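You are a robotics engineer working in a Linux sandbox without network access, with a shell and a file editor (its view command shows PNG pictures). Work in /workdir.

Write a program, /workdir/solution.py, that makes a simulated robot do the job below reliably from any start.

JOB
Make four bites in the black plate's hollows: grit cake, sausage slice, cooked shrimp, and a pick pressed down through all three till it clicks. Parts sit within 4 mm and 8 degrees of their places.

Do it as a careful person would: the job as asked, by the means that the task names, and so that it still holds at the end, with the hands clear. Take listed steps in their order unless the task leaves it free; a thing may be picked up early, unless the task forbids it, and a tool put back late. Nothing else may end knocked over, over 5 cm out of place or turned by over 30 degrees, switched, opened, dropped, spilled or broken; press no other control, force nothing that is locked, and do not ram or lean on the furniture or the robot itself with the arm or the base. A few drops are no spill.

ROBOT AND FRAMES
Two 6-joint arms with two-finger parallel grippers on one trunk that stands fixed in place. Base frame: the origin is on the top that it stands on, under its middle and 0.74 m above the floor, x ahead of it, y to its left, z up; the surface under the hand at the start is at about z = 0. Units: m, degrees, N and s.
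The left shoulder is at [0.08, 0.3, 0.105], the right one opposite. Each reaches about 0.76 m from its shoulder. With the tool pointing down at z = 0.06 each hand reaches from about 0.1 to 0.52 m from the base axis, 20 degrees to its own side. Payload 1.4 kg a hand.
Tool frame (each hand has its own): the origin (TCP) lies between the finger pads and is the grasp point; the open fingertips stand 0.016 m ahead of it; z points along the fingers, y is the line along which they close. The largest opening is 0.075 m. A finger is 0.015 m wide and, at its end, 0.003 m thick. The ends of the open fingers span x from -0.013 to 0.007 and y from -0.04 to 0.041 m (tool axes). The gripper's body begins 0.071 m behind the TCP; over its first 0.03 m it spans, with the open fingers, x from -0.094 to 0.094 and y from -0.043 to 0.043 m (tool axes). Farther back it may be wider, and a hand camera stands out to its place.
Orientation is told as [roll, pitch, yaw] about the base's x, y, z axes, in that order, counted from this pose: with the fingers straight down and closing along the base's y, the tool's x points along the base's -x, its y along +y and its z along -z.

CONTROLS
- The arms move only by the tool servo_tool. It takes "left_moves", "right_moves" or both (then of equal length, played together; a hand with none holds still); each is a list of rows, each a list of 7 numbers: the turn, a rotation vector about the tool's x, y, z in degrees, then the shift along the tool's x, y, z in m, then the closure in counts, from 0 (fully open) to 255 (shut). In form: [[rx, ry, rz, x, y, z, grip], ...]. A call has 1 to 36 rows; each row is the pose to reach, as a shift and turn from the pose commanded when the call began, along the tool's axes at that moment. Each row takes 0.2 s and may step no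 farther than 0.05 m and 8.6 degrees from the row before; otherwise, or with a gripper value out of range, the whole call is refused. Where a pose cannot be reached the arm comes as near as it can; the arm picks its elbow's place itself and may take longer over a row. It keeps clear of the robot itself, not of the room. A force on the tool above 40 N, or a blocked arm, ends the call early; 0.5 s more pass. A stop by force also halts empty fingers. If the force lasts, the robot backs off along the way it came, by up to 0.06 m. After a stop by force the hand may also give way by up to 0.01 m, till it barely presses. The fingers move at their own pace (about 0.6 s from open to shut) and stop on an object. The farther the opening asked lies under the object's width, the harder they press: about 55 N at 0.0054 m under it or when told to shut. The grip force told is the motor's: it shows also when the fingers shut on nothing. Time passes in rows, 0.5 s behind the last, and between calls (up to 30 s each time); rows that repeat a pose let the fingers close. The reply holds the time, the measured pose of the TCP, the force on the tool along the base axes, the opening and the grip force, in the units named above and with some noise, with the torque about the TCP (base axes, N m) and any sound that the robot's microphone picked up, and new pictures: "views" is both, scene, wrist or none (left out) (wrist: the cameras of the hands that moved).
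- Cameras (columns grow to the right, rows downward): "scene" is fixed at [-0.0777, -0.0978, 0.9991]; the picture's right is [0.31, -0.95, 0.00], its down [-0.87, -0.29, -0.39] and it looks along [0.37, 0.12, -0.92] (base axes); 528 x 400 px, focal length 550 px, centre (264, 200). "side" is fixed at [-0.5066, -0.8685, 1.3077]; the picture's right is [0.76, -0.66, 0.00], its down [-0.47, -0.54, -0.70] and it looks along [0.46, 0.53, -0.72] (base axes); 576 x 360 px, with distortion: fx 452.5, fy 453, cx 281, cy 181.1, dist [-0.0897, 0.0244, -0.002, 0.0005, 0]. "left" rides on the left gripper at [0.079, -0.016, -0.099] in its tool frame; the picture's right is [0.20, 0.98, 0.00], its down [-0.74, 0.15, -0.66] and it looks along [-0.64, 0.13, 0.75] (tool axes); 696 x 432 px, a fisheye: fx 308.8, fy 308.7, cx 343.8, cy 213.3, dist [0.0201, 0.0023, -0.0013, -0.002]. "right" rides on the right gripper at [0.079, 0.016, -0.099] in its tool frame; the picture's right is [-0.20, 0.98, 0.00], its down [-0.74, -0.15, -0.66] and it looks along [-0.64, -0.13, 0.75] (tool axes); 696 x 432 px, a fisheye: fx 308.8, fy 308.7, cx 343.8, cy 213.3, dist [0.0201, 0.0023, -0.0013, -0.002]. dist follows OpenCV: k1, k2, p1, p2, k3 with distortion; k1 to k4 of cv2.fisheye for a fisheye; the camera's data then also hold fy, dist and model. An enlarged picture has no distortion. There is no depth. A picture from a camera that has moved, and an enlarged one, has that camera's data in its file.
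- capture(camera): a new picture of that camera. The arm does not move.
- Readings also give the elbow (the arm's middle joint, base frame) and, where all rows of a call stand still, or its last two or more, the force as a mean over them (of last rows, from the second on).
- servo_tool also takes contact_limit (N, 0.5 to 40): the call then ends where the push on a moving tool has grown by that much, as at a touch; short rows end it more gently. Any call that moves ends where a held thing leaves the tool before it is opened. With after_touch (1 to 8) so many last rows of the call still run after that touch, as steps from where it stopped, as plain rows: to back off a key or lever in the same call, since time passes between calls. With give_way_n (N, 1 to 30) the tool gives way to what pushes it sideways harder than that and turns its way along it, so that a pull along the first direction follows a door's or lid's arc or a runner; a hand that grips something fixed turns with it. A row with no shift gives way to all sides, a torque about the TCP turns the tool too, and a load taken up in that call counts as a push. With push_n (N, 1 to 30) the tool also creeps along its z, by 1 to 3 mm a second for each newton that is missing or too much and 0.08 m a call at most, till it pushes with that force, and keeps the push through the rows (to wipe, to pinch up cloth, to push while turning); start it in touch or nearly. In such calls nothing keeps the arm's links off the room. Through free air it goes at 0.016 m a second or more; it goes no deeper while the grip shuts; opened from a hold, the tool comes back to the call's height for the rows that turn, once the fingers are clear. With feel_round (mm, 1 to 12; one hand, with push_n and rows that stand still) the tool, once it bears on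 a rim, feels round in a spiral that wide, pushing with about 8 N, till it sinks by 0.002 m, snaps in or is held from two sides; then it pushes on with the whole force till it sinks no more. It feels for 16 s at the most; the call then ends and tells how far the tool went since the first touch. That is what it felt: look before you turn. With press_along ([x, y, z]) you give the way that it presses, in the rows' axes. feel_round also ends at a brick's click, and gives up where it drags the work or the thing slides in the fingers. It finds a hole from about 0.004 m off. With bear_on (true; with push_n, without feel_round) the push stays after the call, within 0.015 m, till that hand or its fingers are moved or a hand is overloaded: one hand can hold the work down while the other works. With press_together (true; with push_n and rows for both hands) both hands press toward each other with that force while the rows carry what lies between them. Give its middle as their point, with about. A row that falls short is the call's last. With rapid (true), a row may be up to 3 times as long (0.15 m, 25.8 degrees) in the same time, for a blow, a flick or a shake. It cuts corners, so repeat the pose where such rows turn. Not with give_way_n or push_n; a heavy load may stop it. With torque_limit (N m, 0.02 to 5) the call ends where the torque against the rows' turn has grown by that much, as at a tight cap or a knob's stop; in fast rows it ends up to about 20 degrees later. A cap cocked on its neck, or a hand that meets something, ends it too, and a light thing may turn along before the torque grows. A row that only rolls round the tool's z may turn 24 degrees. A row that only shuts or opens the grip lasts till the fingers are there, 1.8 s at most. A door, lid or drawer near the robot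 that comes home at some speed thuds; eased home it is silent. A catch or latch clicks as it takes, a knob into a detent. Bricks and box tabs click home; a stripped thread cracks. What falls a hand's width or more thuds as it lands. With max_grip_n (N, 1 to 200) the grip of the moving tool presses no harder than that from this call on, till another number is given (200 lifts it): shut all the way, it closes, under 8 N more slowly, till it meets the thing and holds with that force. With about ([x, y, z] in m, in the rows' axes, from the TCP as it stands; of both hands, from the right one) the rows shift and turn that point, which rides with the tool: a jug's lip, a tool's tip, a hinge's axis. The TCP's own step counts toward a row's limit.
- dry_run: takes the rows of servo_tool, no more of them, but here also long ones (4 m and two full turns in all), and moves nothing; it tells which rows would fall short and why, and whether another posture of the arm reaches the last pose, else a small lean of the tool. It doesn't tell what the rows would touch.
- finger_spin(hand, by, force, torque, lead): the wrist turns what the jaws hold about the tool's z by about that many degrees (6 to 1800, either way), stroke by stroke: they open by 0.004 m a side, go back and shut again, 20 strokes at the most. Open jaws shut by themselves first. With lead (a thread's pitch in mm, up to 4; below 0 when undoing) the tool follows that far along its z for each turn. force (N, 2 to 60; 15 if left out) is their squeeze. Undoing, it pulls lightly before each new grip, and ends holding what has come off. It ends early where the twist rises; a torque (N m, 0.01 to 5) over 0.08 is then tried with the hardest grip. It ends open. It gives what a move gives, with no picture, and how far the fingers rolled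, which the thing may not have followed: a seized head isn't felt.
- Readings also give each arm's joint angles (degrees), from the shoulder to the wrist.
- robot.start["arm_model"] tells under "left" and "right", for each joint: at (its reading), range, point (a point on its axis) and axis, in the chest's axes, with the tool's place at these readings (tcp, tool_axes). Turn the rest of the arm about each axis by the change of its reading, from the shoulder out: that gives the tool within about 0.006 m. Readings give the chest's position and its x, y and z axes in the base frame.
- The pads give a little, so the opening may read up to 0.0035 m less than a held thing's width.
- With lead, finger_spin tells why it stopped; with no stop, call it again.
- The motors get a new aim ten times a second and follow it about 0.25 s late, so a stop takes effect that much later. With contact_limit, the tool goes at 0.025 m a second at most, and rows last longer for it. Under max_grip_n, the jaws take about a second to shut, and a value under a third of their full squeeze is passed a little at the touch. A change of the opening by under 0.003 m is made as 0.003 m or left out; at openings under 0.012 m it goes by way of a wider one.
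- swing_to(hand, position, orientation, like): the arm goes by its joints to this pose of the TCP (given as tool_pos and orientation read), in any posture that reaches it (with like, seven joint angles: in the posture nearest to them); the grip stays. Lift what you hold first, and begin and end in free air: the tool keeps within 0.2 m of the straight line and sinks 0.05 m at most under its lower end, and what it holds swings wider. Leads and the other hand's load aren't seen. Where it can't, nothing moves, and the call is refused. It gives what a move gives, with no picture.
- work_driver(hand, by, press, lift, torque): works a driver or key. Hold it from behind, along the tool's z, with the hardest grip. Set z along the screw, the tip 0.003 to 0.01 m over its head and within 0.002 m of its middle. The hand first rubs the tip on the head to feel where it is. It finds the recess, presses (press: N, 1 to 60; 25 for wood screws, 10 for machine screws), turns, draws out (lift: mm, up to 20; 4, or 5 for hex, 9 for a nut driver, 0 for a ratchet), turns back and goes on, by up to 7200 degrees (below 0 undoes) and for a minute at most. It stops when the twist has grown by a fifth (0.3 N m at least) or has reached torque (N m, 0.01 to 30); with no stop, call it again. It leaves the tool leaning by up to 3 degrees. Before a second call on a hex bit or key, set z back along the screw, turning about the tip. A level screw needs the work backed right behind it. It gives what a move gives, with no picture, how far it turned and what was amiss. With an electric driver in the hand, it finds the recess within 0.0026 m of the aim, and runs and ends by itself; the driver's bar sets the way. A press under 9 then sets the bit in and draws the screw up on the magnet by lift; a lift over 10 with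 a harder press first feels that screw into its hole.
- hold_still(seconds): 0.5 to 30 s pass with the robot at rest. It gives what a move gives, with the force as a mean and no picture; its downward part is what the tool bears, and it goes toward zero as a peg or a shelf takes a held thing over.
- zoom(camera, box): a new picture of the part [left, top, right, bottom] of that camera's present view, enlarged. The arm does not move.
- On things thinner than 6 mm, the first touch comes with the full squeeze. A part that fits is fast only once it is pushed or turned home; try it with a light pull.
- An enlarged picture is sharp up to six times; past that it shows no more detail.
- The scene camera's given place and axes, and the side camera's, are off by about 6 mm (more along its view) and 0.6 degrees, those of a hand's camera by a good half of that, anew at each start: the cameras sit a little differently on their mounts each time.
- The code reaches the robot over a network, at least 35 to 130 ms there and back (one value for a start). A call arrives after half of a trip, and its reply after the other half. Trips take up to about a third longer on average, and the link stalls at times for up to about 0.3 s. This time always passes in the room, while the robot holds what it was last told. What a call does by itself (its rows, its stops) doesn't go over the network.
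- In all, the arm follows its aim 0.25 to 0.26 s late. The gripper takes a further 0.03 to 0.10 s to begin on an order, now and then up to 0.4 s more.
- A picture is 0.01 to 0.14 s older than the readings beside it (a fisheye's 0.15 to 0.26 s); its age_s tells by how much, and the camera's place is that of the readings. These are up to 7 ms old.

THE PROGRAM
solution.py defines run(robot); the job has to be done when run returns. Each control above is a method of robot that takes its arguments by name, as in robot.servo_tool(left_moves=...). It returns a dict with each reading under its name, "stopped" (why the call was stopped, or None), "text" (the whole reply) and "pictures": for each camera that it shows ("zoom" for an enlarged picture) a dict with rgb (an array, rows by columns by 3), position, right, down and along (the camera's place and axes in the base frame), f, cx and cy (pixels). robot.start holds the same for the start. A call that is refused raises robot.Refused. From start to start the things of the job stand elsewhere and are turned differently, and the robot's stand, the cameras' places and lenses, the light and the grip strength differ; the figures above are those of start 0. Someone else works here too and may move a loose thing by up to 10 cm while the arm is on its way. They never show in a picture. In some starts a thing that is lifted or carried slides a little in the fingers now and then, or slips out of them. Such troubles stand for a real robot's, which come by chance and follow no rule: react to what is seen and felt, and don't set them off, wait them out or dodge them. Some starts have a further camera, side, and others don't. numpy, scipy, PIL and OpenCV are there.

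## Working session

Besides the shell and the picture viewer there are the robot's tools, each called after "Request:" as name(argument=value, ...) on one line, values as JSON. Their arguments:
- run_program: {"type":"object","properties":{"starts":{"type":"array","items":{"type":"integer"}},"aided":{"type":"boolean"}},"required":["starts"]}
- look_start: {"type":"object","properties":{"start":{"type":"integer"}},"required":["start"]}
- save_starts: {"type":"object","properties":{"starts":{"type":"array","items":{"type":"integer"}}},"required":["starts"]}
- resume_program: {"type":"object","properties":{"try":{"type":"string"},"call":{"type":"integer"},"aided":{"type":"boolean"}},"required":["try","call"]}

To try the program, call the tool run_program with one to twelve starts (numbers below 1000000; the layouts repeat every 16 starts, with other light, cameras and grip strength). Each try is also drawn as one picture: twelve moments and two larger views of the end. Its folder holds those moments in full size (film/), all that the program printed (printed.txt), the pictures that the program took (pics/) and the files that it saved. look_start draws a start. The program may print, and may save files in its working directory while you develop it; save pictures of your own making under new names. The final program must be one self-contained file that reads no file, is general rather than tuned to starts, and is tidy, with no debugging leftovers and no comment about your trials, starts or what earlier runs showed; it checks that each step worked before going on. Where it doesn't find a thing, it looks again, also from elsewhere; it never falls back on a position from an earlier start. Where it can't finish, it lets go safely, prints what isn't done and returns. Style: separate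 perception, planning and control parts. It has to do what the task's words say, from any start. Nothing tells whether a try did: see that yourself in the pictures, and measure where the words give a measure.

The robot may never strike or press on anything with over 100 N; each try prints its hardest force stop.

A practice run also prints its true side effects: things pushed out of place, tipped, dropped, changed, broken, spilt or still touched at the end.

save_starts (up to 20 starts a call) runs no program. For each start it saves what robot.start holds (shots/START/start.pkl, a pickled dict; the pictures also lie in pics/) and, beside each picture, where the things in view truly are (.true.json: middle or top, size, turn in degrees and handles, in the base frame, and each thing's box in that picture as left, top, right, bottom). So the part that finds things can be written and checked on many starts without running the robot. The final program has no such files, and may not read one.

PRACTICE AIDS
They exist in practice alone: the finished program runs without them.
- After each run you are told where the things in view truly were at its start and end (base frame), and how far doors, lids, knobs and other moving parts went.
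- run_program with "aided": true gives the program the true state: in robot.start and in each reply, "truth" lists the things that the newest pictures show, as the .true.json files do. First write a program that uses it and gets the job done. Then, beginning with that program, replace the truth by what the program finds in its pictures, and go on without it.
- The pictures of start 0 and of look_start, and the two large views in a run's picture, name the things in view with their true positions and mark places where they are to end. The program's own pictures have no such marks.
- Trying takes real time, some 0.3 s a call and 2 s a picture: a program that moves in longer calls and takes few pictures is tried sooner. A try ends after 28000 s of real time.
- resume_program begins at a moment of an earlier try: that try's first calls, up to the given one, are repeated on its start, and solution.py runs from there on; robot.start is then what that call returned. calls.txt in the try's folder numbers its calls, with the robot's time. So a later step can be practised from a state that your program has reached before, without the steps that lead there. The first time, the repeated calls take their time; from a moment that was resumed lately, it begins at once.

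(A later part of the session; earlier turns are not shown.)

```bash
cd /workdir && cat src/b0_shapes.py src/b1_view.py src/b2_find.py src/b3_fit.py src/b4_calibrate.py src/b5_measure.py
```

```text
class Shape:
    """A thing as convex pieces, each given by points, and the rims of its dark holes.

    colour weighs redness, yellowness and lightness so that the thing, or each piece, stands out by about 1.
    """

    def __init__(self, pieces, colour, step, rims=(), above=-1.0):
        self.pieces, self.step, self.rims, self.above = pieces, step, rims, above
        self.colours = np.broadcast_to(colour, (len(pieces), 3))

    def edges(self, view, pose):
        """Points on its edges in its own frame, the outward normals in the picture and the colour inside."""
        eye = origin(inverse(pose) @ view.pose)
        ahead = np.vstack(self.pieces).mean(0) - eye
        aside = np.cross(ahead, np.eye(3)[abs(ahead).argmin()])
        axes = np.array([aside, np.cross(ahead, aside), ahead])

        def flat(points):
            local = (points - eye) @ unit(axes).T
            return local[:, :2] / local[:, 2:]

        hulls = [piece[cv2.convexHull(np.float32(flat(piece) * 1e3), returnPoints=False)[:, 0]] for piece in self.pieces]
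        walks = [self.walk(hull) for hull in hulls]
        points, tangents = np.concatenate(walks, axis=1)
        colours = np.repeat(self.colours, [len(walk[0]) for walk in walks], axis=0)
        free, spots = points[:, 2] > self.above, flat(points)
        for hull in map(flat, hulls):
            sides, offsets = np.roll(hull, -1, 0) - hull, spots[:, None] - hull
            depth = (sides[:, 0] * offsets[..., 1] - sides[:, 1] * offsets[..., 0]) / np.linalg.norm(sides, axis=1)
            free &= depth.min(1) < 1e-5
        points, tangents, colours = points[free], tangents[free], colours[free]
        for rim, least, most in self.rims:
            outward = unit(rim - rim.mean(0))
            facing = np.sum(outward * unit(eye - rim), axis=1)
            shown = (facing > least) & (facing < most)
            points, tangents = np.vstack([points, rim[shown]]), np.vstack([tangents, np.cross(outward[shown], UP)])
        along = view.project(apply(pose, points + 1e-4 * tangents)) - view.project(apply(pose, points))
        normals = unit(along[:, ::-1] * [1, -1])
        return points, normals, np.vstack([colours, np.tile(DARK, (len(points) - len(colours), 1))])

    def walk(self, corners):
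        """Evenly spaced points round a closed line, and its direction at each."""
        sides = np.roll(corners, -1, 0) - corners
        lengths = np.linalg.norm(sides, axis=1)
        marks = np.arange(self.step / 2, lengths.sum(), self.step)
        side = np.searchsorted(np.cumsum(lengths), marks)
        tangents = sides[side] / lengths[side, None]
        return corners[side] + (marks - np.cumsum(lengths)[side] + lengths[side])[:, None] * tangents, tangents

    def solid(self, pose):
        return [apply(pose, piece) for piece in self.pieces]


def lathe(profile, squash=1.0):
    """Points on a round body, from pairs of radius and height."""
    return np.vstack([ring(*pair) for pair in profile]) * [1, squash, 1]


def ball(x, y, z, radius):
    return lathe([(radius * np.cos(angle), radius * np.sin(angle)) for angle in np.linspace(-70, 70, 8) * DEG])[::3] + [x, y, z]


def plate_body():
    half = PLATE_SIZE[:2] / 2 - PLATE_CORNER
    body = lathe([(PLATE_CORNER, 0), (PLATE_CORNER, 0.011), (PLATE_CORNER - 0.001, PLATE_SIZE[2])])
    return np.vstack([body + [x * half[0], y * half[1], 0] for x in (-1, 1) for y in (-1, 1)])


def fingers(opening):
    """Both fingers in the tool's frame."""
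    finger = FINGER + [0, opening / 2, 0]
    return Shape([piece * [1, side, 1] for piece in (finger[:7], finger[4:]) for side in (-1, 1)], DARK, 0.001)


DARK = np.array([0, 0, -4.0])
FINGER = 1e-3 * np.array([
    [5.4, 0, 15.8], [5.6, 2.8, 16.6], [-5.1, 0, 15.9], [-17.8, 0, 1.8], [5.9, 7.7, -11.4], [5.5, 0.8, -10.9],
    [-29.5, 0.9, -10.4], [6.2, 22.3, -46.9], [3, 26.7, -53.2], [-52.8, 1.8, -46.8], [5.6, 3.7, -55.9], [-25.5, 29, -66]])
# A shrimp is a row of balls (x, y, z, radius) round its curl, which opens towards x, and a flat tail fan.
SHRIMP_BALLS = 1e-3 * np.array([
    [10.3, 10.0, 7.4, 7.3], [4.9, 13.0, 7.2, 8.2], [-1.0, 13.5, 7.0, 8.6], [-6.2, 11.8, 6.8, 8.9], [-10.4, 8.7, 6.6, 8.3],
    [-12.9, 4.3, 6.4, 7.7], [-13.8, -0.6, 6.1, 7.1], [-12.8, -5.6, 5.5, 6.4], [-9.9, -9.8, 5.0, 5.7], [-5.5, -12.8, 4.5, 5.0],
    [-0.2, -13.9, 3.9, 4.2], [5.4, -12.7, 3.4, 3.4]])
SHRIMP_FAN = 1e-3 * np.array([[7.4, -17.9, 2.2], [9.2, -9.4, 2.1], [20.6, -9.3, 2.1], [21, -15.6, 2.7], [18.8, -19.9, 2.8], [13.6, -25, 2]])

CARD_SHAPE = Shape([np.array([[up * np.sin(CARD_LEAN), side * CARD_WIDTH / 2, up * np.cos(CARD_LEAN)]
                              for up in (0, CARD_LENGTH) for side in (-1, 1)])], (-2, -4, 1), 0.005)
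PLATE_OUTLINE = Shape([plate_body()], (-3, -3, 0), 0.004)
PLATE_SHAPE = Shape([plate_body()], (-3, -3, 0), 0.003, [
    rim for hollow in HOLLOWS
    for rim in ((ring(0.0295, 0.012) + hollow, -0.15, 1), (ring(0.0279, 0.0107) + hollow, -1, -0.3))], 0.01)
SHAPES = {
    CAKE: Shape([lathe([(0.025, 0), (0.0262, 0.003), (0.0262, 0.017), (0.025, 0.020)])], (-1, 4, 0), 0.0015, [(ring(HOLE_RADIUS, CAKE.height), -1, 1)]),
    SAUSAGE: Shape([lathe([(0.021, 0.0088), (0.0205, 0.010)])], (3, 0, 0), 0.0015, [(ring(HOLE_RADIUS, SAUSAGE.height), -1, 1)]),
    SHRIMP: Shape([np.vstack([ball(*first), ball(*second)]) for first, second in zip(SHRIMP_BALLS, SHRIMP_BALLS[1:])]
                  + [SHRIMP_FAN], (3, 2, 0), 0.0015),
    PICK: Shape([lathe([(0.004, 0.060), (0.007, 0.064), (0.007, 0.074), (0.004, 0.078)])], (2, 0, 0), 0.001),
}
PICK_SHAFT = lathe([(0.0004, 0), (0.002, 0.009), (0.002, 0.061)])
HELD_SHAPES = {**SHAPES, PICK: Shape([*SHAPES[PICK].pieces, PICK_SHAFT], [(2, 0, 0), (-1, 2.5, 0)], 0.001)}


# ====================================================================================== perception

def camera_pose(picture):
    axes = np.column_stack([picture["right"], picture["down"], picture["along"]])
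    return frame(picture["position"], turn(turn_vector(axes)))


def blur(image, sigma):
    return cv2.GaussianBlur(image, (0, 0), sigma)


def ramp(values, low, high):
    return np.clip((values - low) / (high - low), 0, 1)


def sample(image, pixels, outside=np.nan):
    """The image's values at pixel positions of any shape."""
    columns, rows = np.nan_to_num(pixels, nan=-9).astype(np.float32).reshape(-1, pixels.shape[-2], 2).transpose(2, 0, 1)
    values = cv2.remap(image, columns, rows, cv2.INTER_LINEAR, borderValue=(outside,) * 4)
    return values.reshape(pixels.shape[:-1] + image.shape[2:])


class View:
    """A picture and the pose of its camera."""

    def __init__(self, picture, pose=None, on_hand=False):
        self.rgb = picture["rgb"].astype(np.float32)
        self.pose = camera_pose(picture) if pose is None else pose
        self.focal = np.array([picture["f"], picture.get("fy", picture["f"])])
        self.centre = np.array([picture["cx"], picture["cy"]]) - 0.5
        self.fisheye = picture["dist"] if picture.get("model") == "fisheye" else None
        self.hidden = np.zeros(self.rgb.shape[:2], np.uint8)
        if self.fisheye is not None:
            self.hidden[:] = 1
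            cv2.circle(self.hidden, np.int32(self.centre).tolist(), int(0.475 * self.rgb.shape[1]), 0, -1)
        if on_hand:
            self.hidden[int(self.centre[1] + 0.34 * self.focal[1]):] = 1
        self.colours = np.where(self.hidden[..., None], np.nan, hues(blur(self.rgb, 0.8)))

    def without(self, pieces, margin=3):
        """The same view with what these pieces cover left out."""
        view = copy.copy(self)
        view.hidden = self.hidden | self.covering(pieces, margin)
        view.colours = np.where(view.hidden[..., None], np.nan, self.colours)
        return view

    def project(self, points):
        local = apply(inverse(self.pose), points)
        if self.fisheye is None:
            return local[..., :2] / np.maximum(local[..., 2:], 1e-3) * self.focal + self.centre
        aside = np.linalg.norm(local[..., :2], axis=-1, keepdims=True) + 1e-12
        angle = np.minimum(np.arctan2(aside, local[..., 2:]), 1.5)
        return local[..., :2] / aside * angle * np.polyval([*self.fisheye[::-1], 1], angle ** 2) * self.focal + self.centre

    def scale(self, point):
        """Pixels to a metre at this point."""
        return self.focal[0] / np.linalg.norm(point - origin(self.pose))

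    def covering(self, pieces, margin=0):
        """A mask of convex pieces, each given by points."""
        mask = np.zeros_like(self.hidden)
        for piece in pieces:
            hull = cv2.convexHull(np.int32(self.project(piece).clip(-2000, 3000) * 8))
            cv2.fillConvexPoly(mask, hull, 1, shift=3)
        return cv2.dilate(mask, cv2.getStructuringElement(cv2.MORPH_ELLIPSE, (2 * margin + 1,) * 2))


def hues(rgb):
    """Redness, yellowness and lightness, on a scale that shadows only shift in lightness."""
    red, green, blue = np.log(np.maximum(rgb, 0) + 4).transpose(2, 0, 1)
    return np.dstack([red - green, green - blue, np.log(rgb.mean(2).clip(0) + 4)])


class TopView:
    """A level plane of a view as seen from straight above, in colours that count from the table's."""

    STEP = 0.0015
    CORNER, SIZE = np.array([-0.2, -0.75]), (600, 1000)

    def __init__(self, view, height, table=None):
        self.view, self.height = view, height
        rows, columns = np.mgrid[:self.SIZE[1], :self.SIZE[0]]
        self.points = self.place(np.dstack([columns, rows]))
        pixels = view.project(self.points)
        steep = (origin(view.pose) - self.points)[..., 2] > 0.3 * np.linalg.norm(origin(view.pose) - self.points, axis=-1)
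        self.seen = steep & (sample(view.hidden, pixels, 1) == 0)
        colours = hues(sample(blur(view.rgb, 0.5), pixels, 0))
        middle = self.seen & (abs(self.points[..., 0] - 0.25) < 0.25)
        self.table = np.median(colours[middle], axis=0) if table is None else table
        self.red, self.yellow, self.light = ((colours - self.table) * self.seen[..., None]).transpose(2, 0, 1)

    def place(self, cells):
        return np.concatenate([self.CORNER + self.STEP * cells, np.full(cells.shape[:-1] + (1,), self.height)], -1)

    @classmethod
    def cells(cls, points):
        return (points[..., :2] - cls.CORNER) / cls.STEP

    def bare(self):
        """Where the table itself shows."""
        odd = (abs(self.red) > 0.12) | (abs(self.yellow) > 0.14) | (self.light < -1.1)
        return self.seen & (cv2.morphologyEx(np.uint8(odd), cv2.MORPH_OPEN, np.ones((5, 5))) == 0)

    def response(self, image, reach, inside, outside, yaw=0.0, shrink=1):
        """Everywhere, the image's mean over a pattern's inside less that over its outside; both test x and y."""
        step = self.STEP * shrink
        y, x = np.mgrid[-int(reach / step):int(reach / step) + 1, -int(reach / step):int(reach / step) + 1] * step
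        x, y = x * np.cos(yaw) + y * np.sin(yaw), y * np.cos(yaw) - x * np.sin(yaw)
        kernel = inside(x, y) / inside(x, y).sum() - outside(x, y) / outside(x, y).sum()
        small = cv2.resize(image.astype(np.float32), None, fx=1 / shrink, fy=1 / shrink, interpolation=cv2.INTER_AREA)
        return cv2.resize(cv2.filter2D(small, -1, kernel, borderType=cv2.BORDER_CONSTANT), self.SIZE)

    def disc_response(self, image, inside, outside):
        """The same for two rings, each given by its inner and outer radius."""
        def band(low, high):
            return lambda x, y: (np.hypot(x, y) >= low) & (np.hypot(x, y) <= high)
        return self.response(image, max(*inside, *outside), band(*inside), band(*outside))

    def peaks(self, scores, least, spacing, yaws=(0.0,)):
        """Poses and scores of the local maxima, best first; scores holds one layer for each yaw."""
        best = np.max(scores, axis=0) * self.seen
        found = []
        while best.max() > least and len(found) < 12:
            row, column = np.unravel_index(best.argmax(), best.shape)
            yaw = yaws[np.argmax([layer[row, column] for layer in scores])]
            found.append((level(self.points[row, column], yaw), float(best[row, column])))
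            cv2.circle(best, (int(column), int(row)), int(spacing / self.STEP), 0, -1)
        return found


def rounded_box(x, y, half_length, half_width, corner):
    """Distance from a rectangle with rounded corners, negative inside."""
    return upright_distance(abs(x) - half_length + corner, abs(y) - half_width + corner) - corner


def find_plate(top):
    """The best match for the plate and its score."""
    grey = ramp(-top.yellow, 0.06, 0.15) * ramp(-top.light, -0.25, 0.0)

    def outline(x, y):
        return rounded_box(x, y, *PLATE_SIZE[:2] / 2, PLATE_CORNER)

    def between_hollows(x, y):
        return np.min([np.hypot(x - hollow[0], y) for hollow in HOLLOWS], axis=0) > HOLLOW_RADIUS

    yaws = np.arange(-180, 0, 3) * DEG
    scores = [top.response(grey * (1 + ramp(-top.light, 0.0, 0.3)) / 2, 0.19, lambda x, y: (outline(x, y) < 0) & between_hollows(x, y),
                           lambda x, y: abs(outline(x, y) - 0.008) < 0.008, yaw, 2) for yaw in yaws]
    pose, score = top.peaks(scores, -1, 0.1, yaws)[0]
    return shifted(pose, -top.height * UP), score


def find_card(top):
    """The middle of the recipe card's lower edge, with x towards the wall, and its score."""
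    white = ramp(-top.yellow, 0.04, 0.11) * ramp(top.light, -0.35, -0.15)

    def inside(x, y):
        return (x > 0) & (x < 0.13) & (abs(y) < CARD_WIDTH / 2) & ((x < 0.03) | (abs(y) < 0.04))

    def outside(x, y):
        return (x > -0.012) & (x < 0.03) & (abs(y) < CARD_WIDTH / 2 + 0.04) & ~inside(x, y)

    yaws = np.arange(-30, 31, 3) * DEG
    return top.peaks([top.response(white, 0.27, inside, outside, yaw, 2) for yaw in yaws], -1, 0.1, yaws)[0]


def shrimp_cover(x, y, grow=0.0):
    """Whether points of a shrimp's own frame lie under it."""
    discs = [*SHRIMP_BALLS, [*SHRIMP_FAN.mean(0), 0.0065]]
    return np.min([np.hypot(x - disc[0], y - disc[1]) - disc[3] for disc in discs], axis=0) < grow


def find_parts(view, table):
    """Everything that looks like a part, best first."""
    found = []

    def add(kind, top, foot, scores, least, yaws=(0.0,)):
        for pose, score in top.peaks(scores, least, 1.6 * kind.radius + 0.01, yaws):
            found.append(Part(kind, shifted(pose, (foot - top.height) * UP), score))

    for kind in (CAKE, SAUSAGE):
        top = TopView(view, kind.height, table)
        if kind is CAKE:
            looks = [ramp(top.yellow - top.red, 0.06, 0.18)]
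        else:
            looks = [ramp(top.red, 0.12, 0.3), ramp(np.hypot(top.red, top.yellow), 0.06, 0.16) * (top.yellow < top.red + 0.02)]
        disc = np.max([top.disc_response(look, kind.radius * np.array([0.3, 0.9]), kind.radius * np.array([1.15, 1.5]))
                       for look in looks], axis=0)
        hole = top.disc_response(top.light, (0.006, 0.011), (0, 0.0025))
        hole = cv2.dilate(ramp(hole, 0.05, 0.3), np.ones((5, 5)))
        add(kind, top, 0.0, [disc * (0.3 + 0.7 * hole)], 0.4)

    top = TopView(view, TRAY_FLOOR + 0.009, table)
    orange = ramp(top.red, 0.05, 0.25) * ramp(top.light, -0.9, -0.5)
    yaws = np.arange(0, 360, 12) * DEG
    add(SHRIMP, top, TRAY_FLOOR, [top.response(orange, 0.035, shrimp_cover, lambda x, y: ~shrimp_cover(x, y, 0.001) & shrimp_cover(x, y, 0.009), yaw)
                                  for yaw in yaws], 0.4, yaws)

    top = TopView(view, HOLDER_FLOOR + PICK_HEAD, table)
    head = top.disc_response(ramp(top.red, 0.45, 0.8), (0, 0.006), (0.013, 0.018))
    add(PICK, top, HOLDER_FLOOR, [head], 0.4)
    return sorted(found, key=lambda part: -part.score)


# A measured pose, how uncertain it is, and the share of the thing's edges that were met.
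Fit = namedtuple("Fit", "pose covariance support")


def find_edges(view, pixels, normals, colours, reach):
    """How far out along each normal the thing's colour ends, and how plainly."""
    smooth = np.clip(reach / 8, 1.0, 2.0)
    offsets = np.arange(-reach - 2.5 * smooth, reach + 2.5 * smooth, 0.5)
    spots = pixels[:, None] + offsets[:, None] * normals[:, None]
    profiles = np.sum(sample(view.colours, spots) * colours[:, None], -1)
    steps = -gaussian_filter1d(profiles, 2 * smooth, order=1, truncate=2.5) * 6 * smooth
    best = np.argmax(np.nan_to_num(steps) * np.clip(1 - (offsets / (reach + 1)) ** 2 / 2, 0, 1) * (abs(offsets) <= reach), axis=1)
    each = np.arange(len(best))
    sharp = np.linalg.norm(gaussian_filter1d(sample(view.rgb, spots), 1.6, axis=1, order=1, truncate=2.5), axis=-1)
    peak = np.argmax(np.nan_to_num(sharp) * (abs(offsets - offsets[best, None]) <= 1.5), axis=1).clip(1, len(offsets) - 2)
    before, top, after = (sharp[each, peak + index] for index in (-1, 0, 1))
    between = np.clip(0.25 * (after - before) / np.maximum(2 * top - before - after, 1e-6), -0.25, 0.25)
    return offsets[peak] + between, np.nan_to_num(steps[each, best] + 0 * between)


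def search(view, shape, pose, reach, turns=(0.0,)):
    """The pose, shifted within its level plane and turned, at which the shape's edges match best; and the match."""
    step = max(reach / 16, 0.001)
    marks = np.arange(-reach, reach + step / 2, step)
    shifts = np.array([(x, y, 0) for x in marks for y in marks if np.hypot(x, y) <= reach + step / 2])
    gap = max(0.7 * step * view.scale(origin(pose)), 2.0)
    best = -np.inf, pose
    for angle in turns:
        turned = nudged(pose, np.r_[0, 0, 0, angle * UP])
        points, normals, colours = (values[::2] for values in shape.edges(view, turned))
        pixels = view.project(apply(turned, points) + shifts[:, None])
        steps = np.sum((sample(view.colours, pixels - gap * normals) - sample(view.colours, pixels + gap * normals)) * colours, -1)
        matches = np.nansum(np.tanh(1.5 * steps), axis=1) / (np.isfinite(steps).sum(1) + 0.25 * len(points))
        if matches.max() > best[0]:
            best = matches.max(), shifted(turned, shifts[matches.argmax()])
    return best[1], best[0]


def refine(view, shape, pose, doubt, reaches=(10, 6, 4, 3, 3), expected=None):
    """Fits the shape's edges to the picture's; doubt is the covariance of the expected pose."""
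    expected, known = pose if expected is None else expected, np.linalg.inv(doubt)
    for reach in reaches:
        points, normals, colours = shape.edges(view, pose)
        pixels = view.project(apply(pose, points))
        offsets, strengths = find_edges(view, pixels, normals, colours, reach)
        met = strengths > 0.25
        moved = view.project(apply(nudged(pose, 1e-5 * np.eye(6)), points))
        motion = np.sum((moved - pixels) * normals, -1).T[met] / 1e-5
        noise, step = max(reach / 4, 1.0), np.zeros(6)
        for scale in (4, 2, 1, 1, 1):
            trust = 1 / (1 + ((offsets[met] - motion @ step) / (scale * noise)) ** 2) / (2 * noise) ** 2
            information = motion.T @ (motion * trust[:, None]) + known
            step = np.linalg.solve(information, motion.T @ (trust * offsets[met]) + known @ difference(expected, pose))
        pose = nudged(pose, step)
    in_view = np.isfinite(sample(view.colours, pixels[:, None] + [[-5], [5]] * normals[:, None])).all((1, 2))
    support = np.sum(in_view[met] & (abs(offsets[met] - motion @ step) < 2.5)) / (in_view.sum() + 0.1 * len(points))
    return Fit(pose, np.linalg.inv(information), support)


def spread(sideways, upright, tilt_by, turn_by):
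    """A pose's covariance, from lengths and degrees."""
    return np.diag([sideways, sideways, upright, tilt_by * DEG, tilt_by * DEG, turn_by * DEG]) ** 2


# What is usual for an arm's errors and how far they stray: joint offsets, its foot's shift and tilt, its camera's turn.
USUAL_ERRORS = np.r_[np.array([0, 0.1, 0.4, 0, 0, 0]) * DEG, 0, 0, -0.001, 0, -DEG, 0, np.zeros(3)]
ERROR_SPREAD = np.r_[np.array([0.4, 0.35, 0.35, 2.5, 1.5, 3]) * DEG, 0.012, 0.003, 0.002, 0.15 * DEG, 0.35 * DEG, 1e-4,
                     np.full(3, 0.3 * DEG)]

Snapshot = namedtuple("Snapshot", "picture angles opening")


def hand_view(snapshot, kinematics, mount):
    """A hand camera's picture from where it truly was taken, less the fingers."""
    tool = kinematics.tool(snapshot.angles)
    return View(snapshot.picture, tool @ mount, on_hand=True).without(fingers(snapshot.opening).solid(tool), 4)


def find_mount(snapshots, mount):
    """The camera's pose in the tool's frame, from the open fingers as they stand out in all the pictures."""
    brightest = np.percentile([snapshot.picture["rgb"] for snapshot in snapshots], 85, axis=0)
    view, shape = View({**snapshots[0].picture, "rgb": brightest}, mount, on_hand=True), fingers(snapshots[0].opening)
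    fit = refine(view, shape, search(view, shape, np.eye(4), 0.012)[0], spread(0.004, 0.004, 0.3, 0.3),
                 (20, 12, 8, 6, 4, 3, 3), np.eye(4))
    return inverse(fit.pose) @ mount, fit.support


def calibrate(snapshots, kinematics, mount, plate, leeway):
    """Sets the arm's errors so that all its views agree on the plate, which lies within leeway of the given pose.

    Returns the camera's mount, the plate's pose and each view's misfit.
    """
    angles = np.array([snapshot.angles for snapshot in snapshots])
    usual, spreads = np.r_[USUAL_ERRORS, 0, 0, 0], np.r_[ERROR_SPREAD, leeway, leeway, leeway / 0.2]

    def model(errors):
        kinematics.set_errors(errors[:6], errors[6:12])
        return nudged(np.eye(4), np.r_[0, 0, 0, errors[12:15]]) @ mount, nudged(plate, np.r_[errors[15:17], 0, 0, 0, errors[17]])

    def misfits(errors):
        camera, pose = model(errors)
        return np.einsum("nij,nj->ni", weights, difference(kinematics.tool(angles) @ camera @ sightings, pose))

    errors = usual
    for slack in (6, 2, 1):
        camera, pose = model(errors)
        views = [hand_view(snapshot, kinematics, camera) for snapshot in snapshots]
        if slack > 2:
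            fits = [refine(view, PLATE_OUTLINE, search(view, PLATE_OUTLINE, pose, 0.05, np.arange(-6, 7, 3) * DEG)[0],
                           spread(0.02, 0.02, 3, 3), (40, 30, 20, 12, 8), pose) for view in views]
        else:
            fits = [refine(view, PLATE_SHAPE, pose, spread(0.004, 0.004, 1, 1), (8 * slack, 8, 5, 3, 3)) for view in views]
        sightings = np.array([inverse(view.pose) @ fit.pose for view, fit in zip(views, fits)])
        scatter = slack ** 2 * spread(0.0004, 0.0004, 0.12, 0.1)
        weights = np.array([np.linalg.cholesky(np.linalg.inv(fit.covariance + scatter)).T for fit in fits])
        errors = least_squares(lambda errors: np.r_[misfits(errors).ravel(), (errors - usual) / spreads], errors,
                               x_scale=spreads, loss="soft_l1", f_scale=2).x
    misfit = np.linalg.norm(misfits(errors), axis=1)
    return *model(errors), np.where([fit.support > 0.5 for fit in fits], misfit, np.inf)


SURE = 0.5  # the share of a thing's edges that must be met


def trial_turns(kind):
    return np.arange(-24, 25, 8) * DEG if kind is SHRIMP else (0.0,)


def measure_part(view, part, reach):
    """A part that stands within reach of where it is expected. Its score is the share of its edges that were met."""
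    shape = SHAPES[part.kind]
    pose = search(view, shape, part.pose, reach, trial_turns(part.kind))[0]
    fit = refine(view, shape, pose, spread(0.01, 0.0015, 0.1, 20 if part.kind is SHRIMP else 0.01))
    return Part(part.kind, level(origin(fit.pose), heading(fit.pose)), fit.support)


def measure_held(view, part, tool):
    """A part in the fingers, which may have slid and turned between the pads."""
    shape, across, upward = HELD_SHAPES[part.kind], tool[:3, 1], part.pose[:3, 2]
    axes = np.column_stack([np.cross(across, upward), across, upward])
    lever = apply(tool, PAD_POINT) - origin(part.pose)
    freedom = np.block([[axes, np.cross(lever, axes.T).T], [0 * axes, axes]]) * [
        0.003, 0.0007, 0.003, 1 * DEG, 3 * DEG, (6 if part.kind is SHRIMP else 0.01) * DEG]
    pose = search(view, shape, part.pose, 0.01, trial_turns(part.kind))[0]
    fit = refine(view, shape, pose, freedom @ freedom.T, (14, 10, 6, 4, 3, 3), part.pose)
    return Part(part.kind, fit.pose, fit.support)


def measure_plate(view, plate):
    """The plate in a hand's view, near where it is expected."""
    pose = search(view, PLATE_SHAPE, plate, 0.012)[0]
    return refine(view, PLATE_SHAPE, pose, spread(0.004, 0.0015, 0.1, 1))


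def solids(parts):
    return [piece for part in parts for piece in HELD_SHAPES[part.kind].solid(part.pose)]
```

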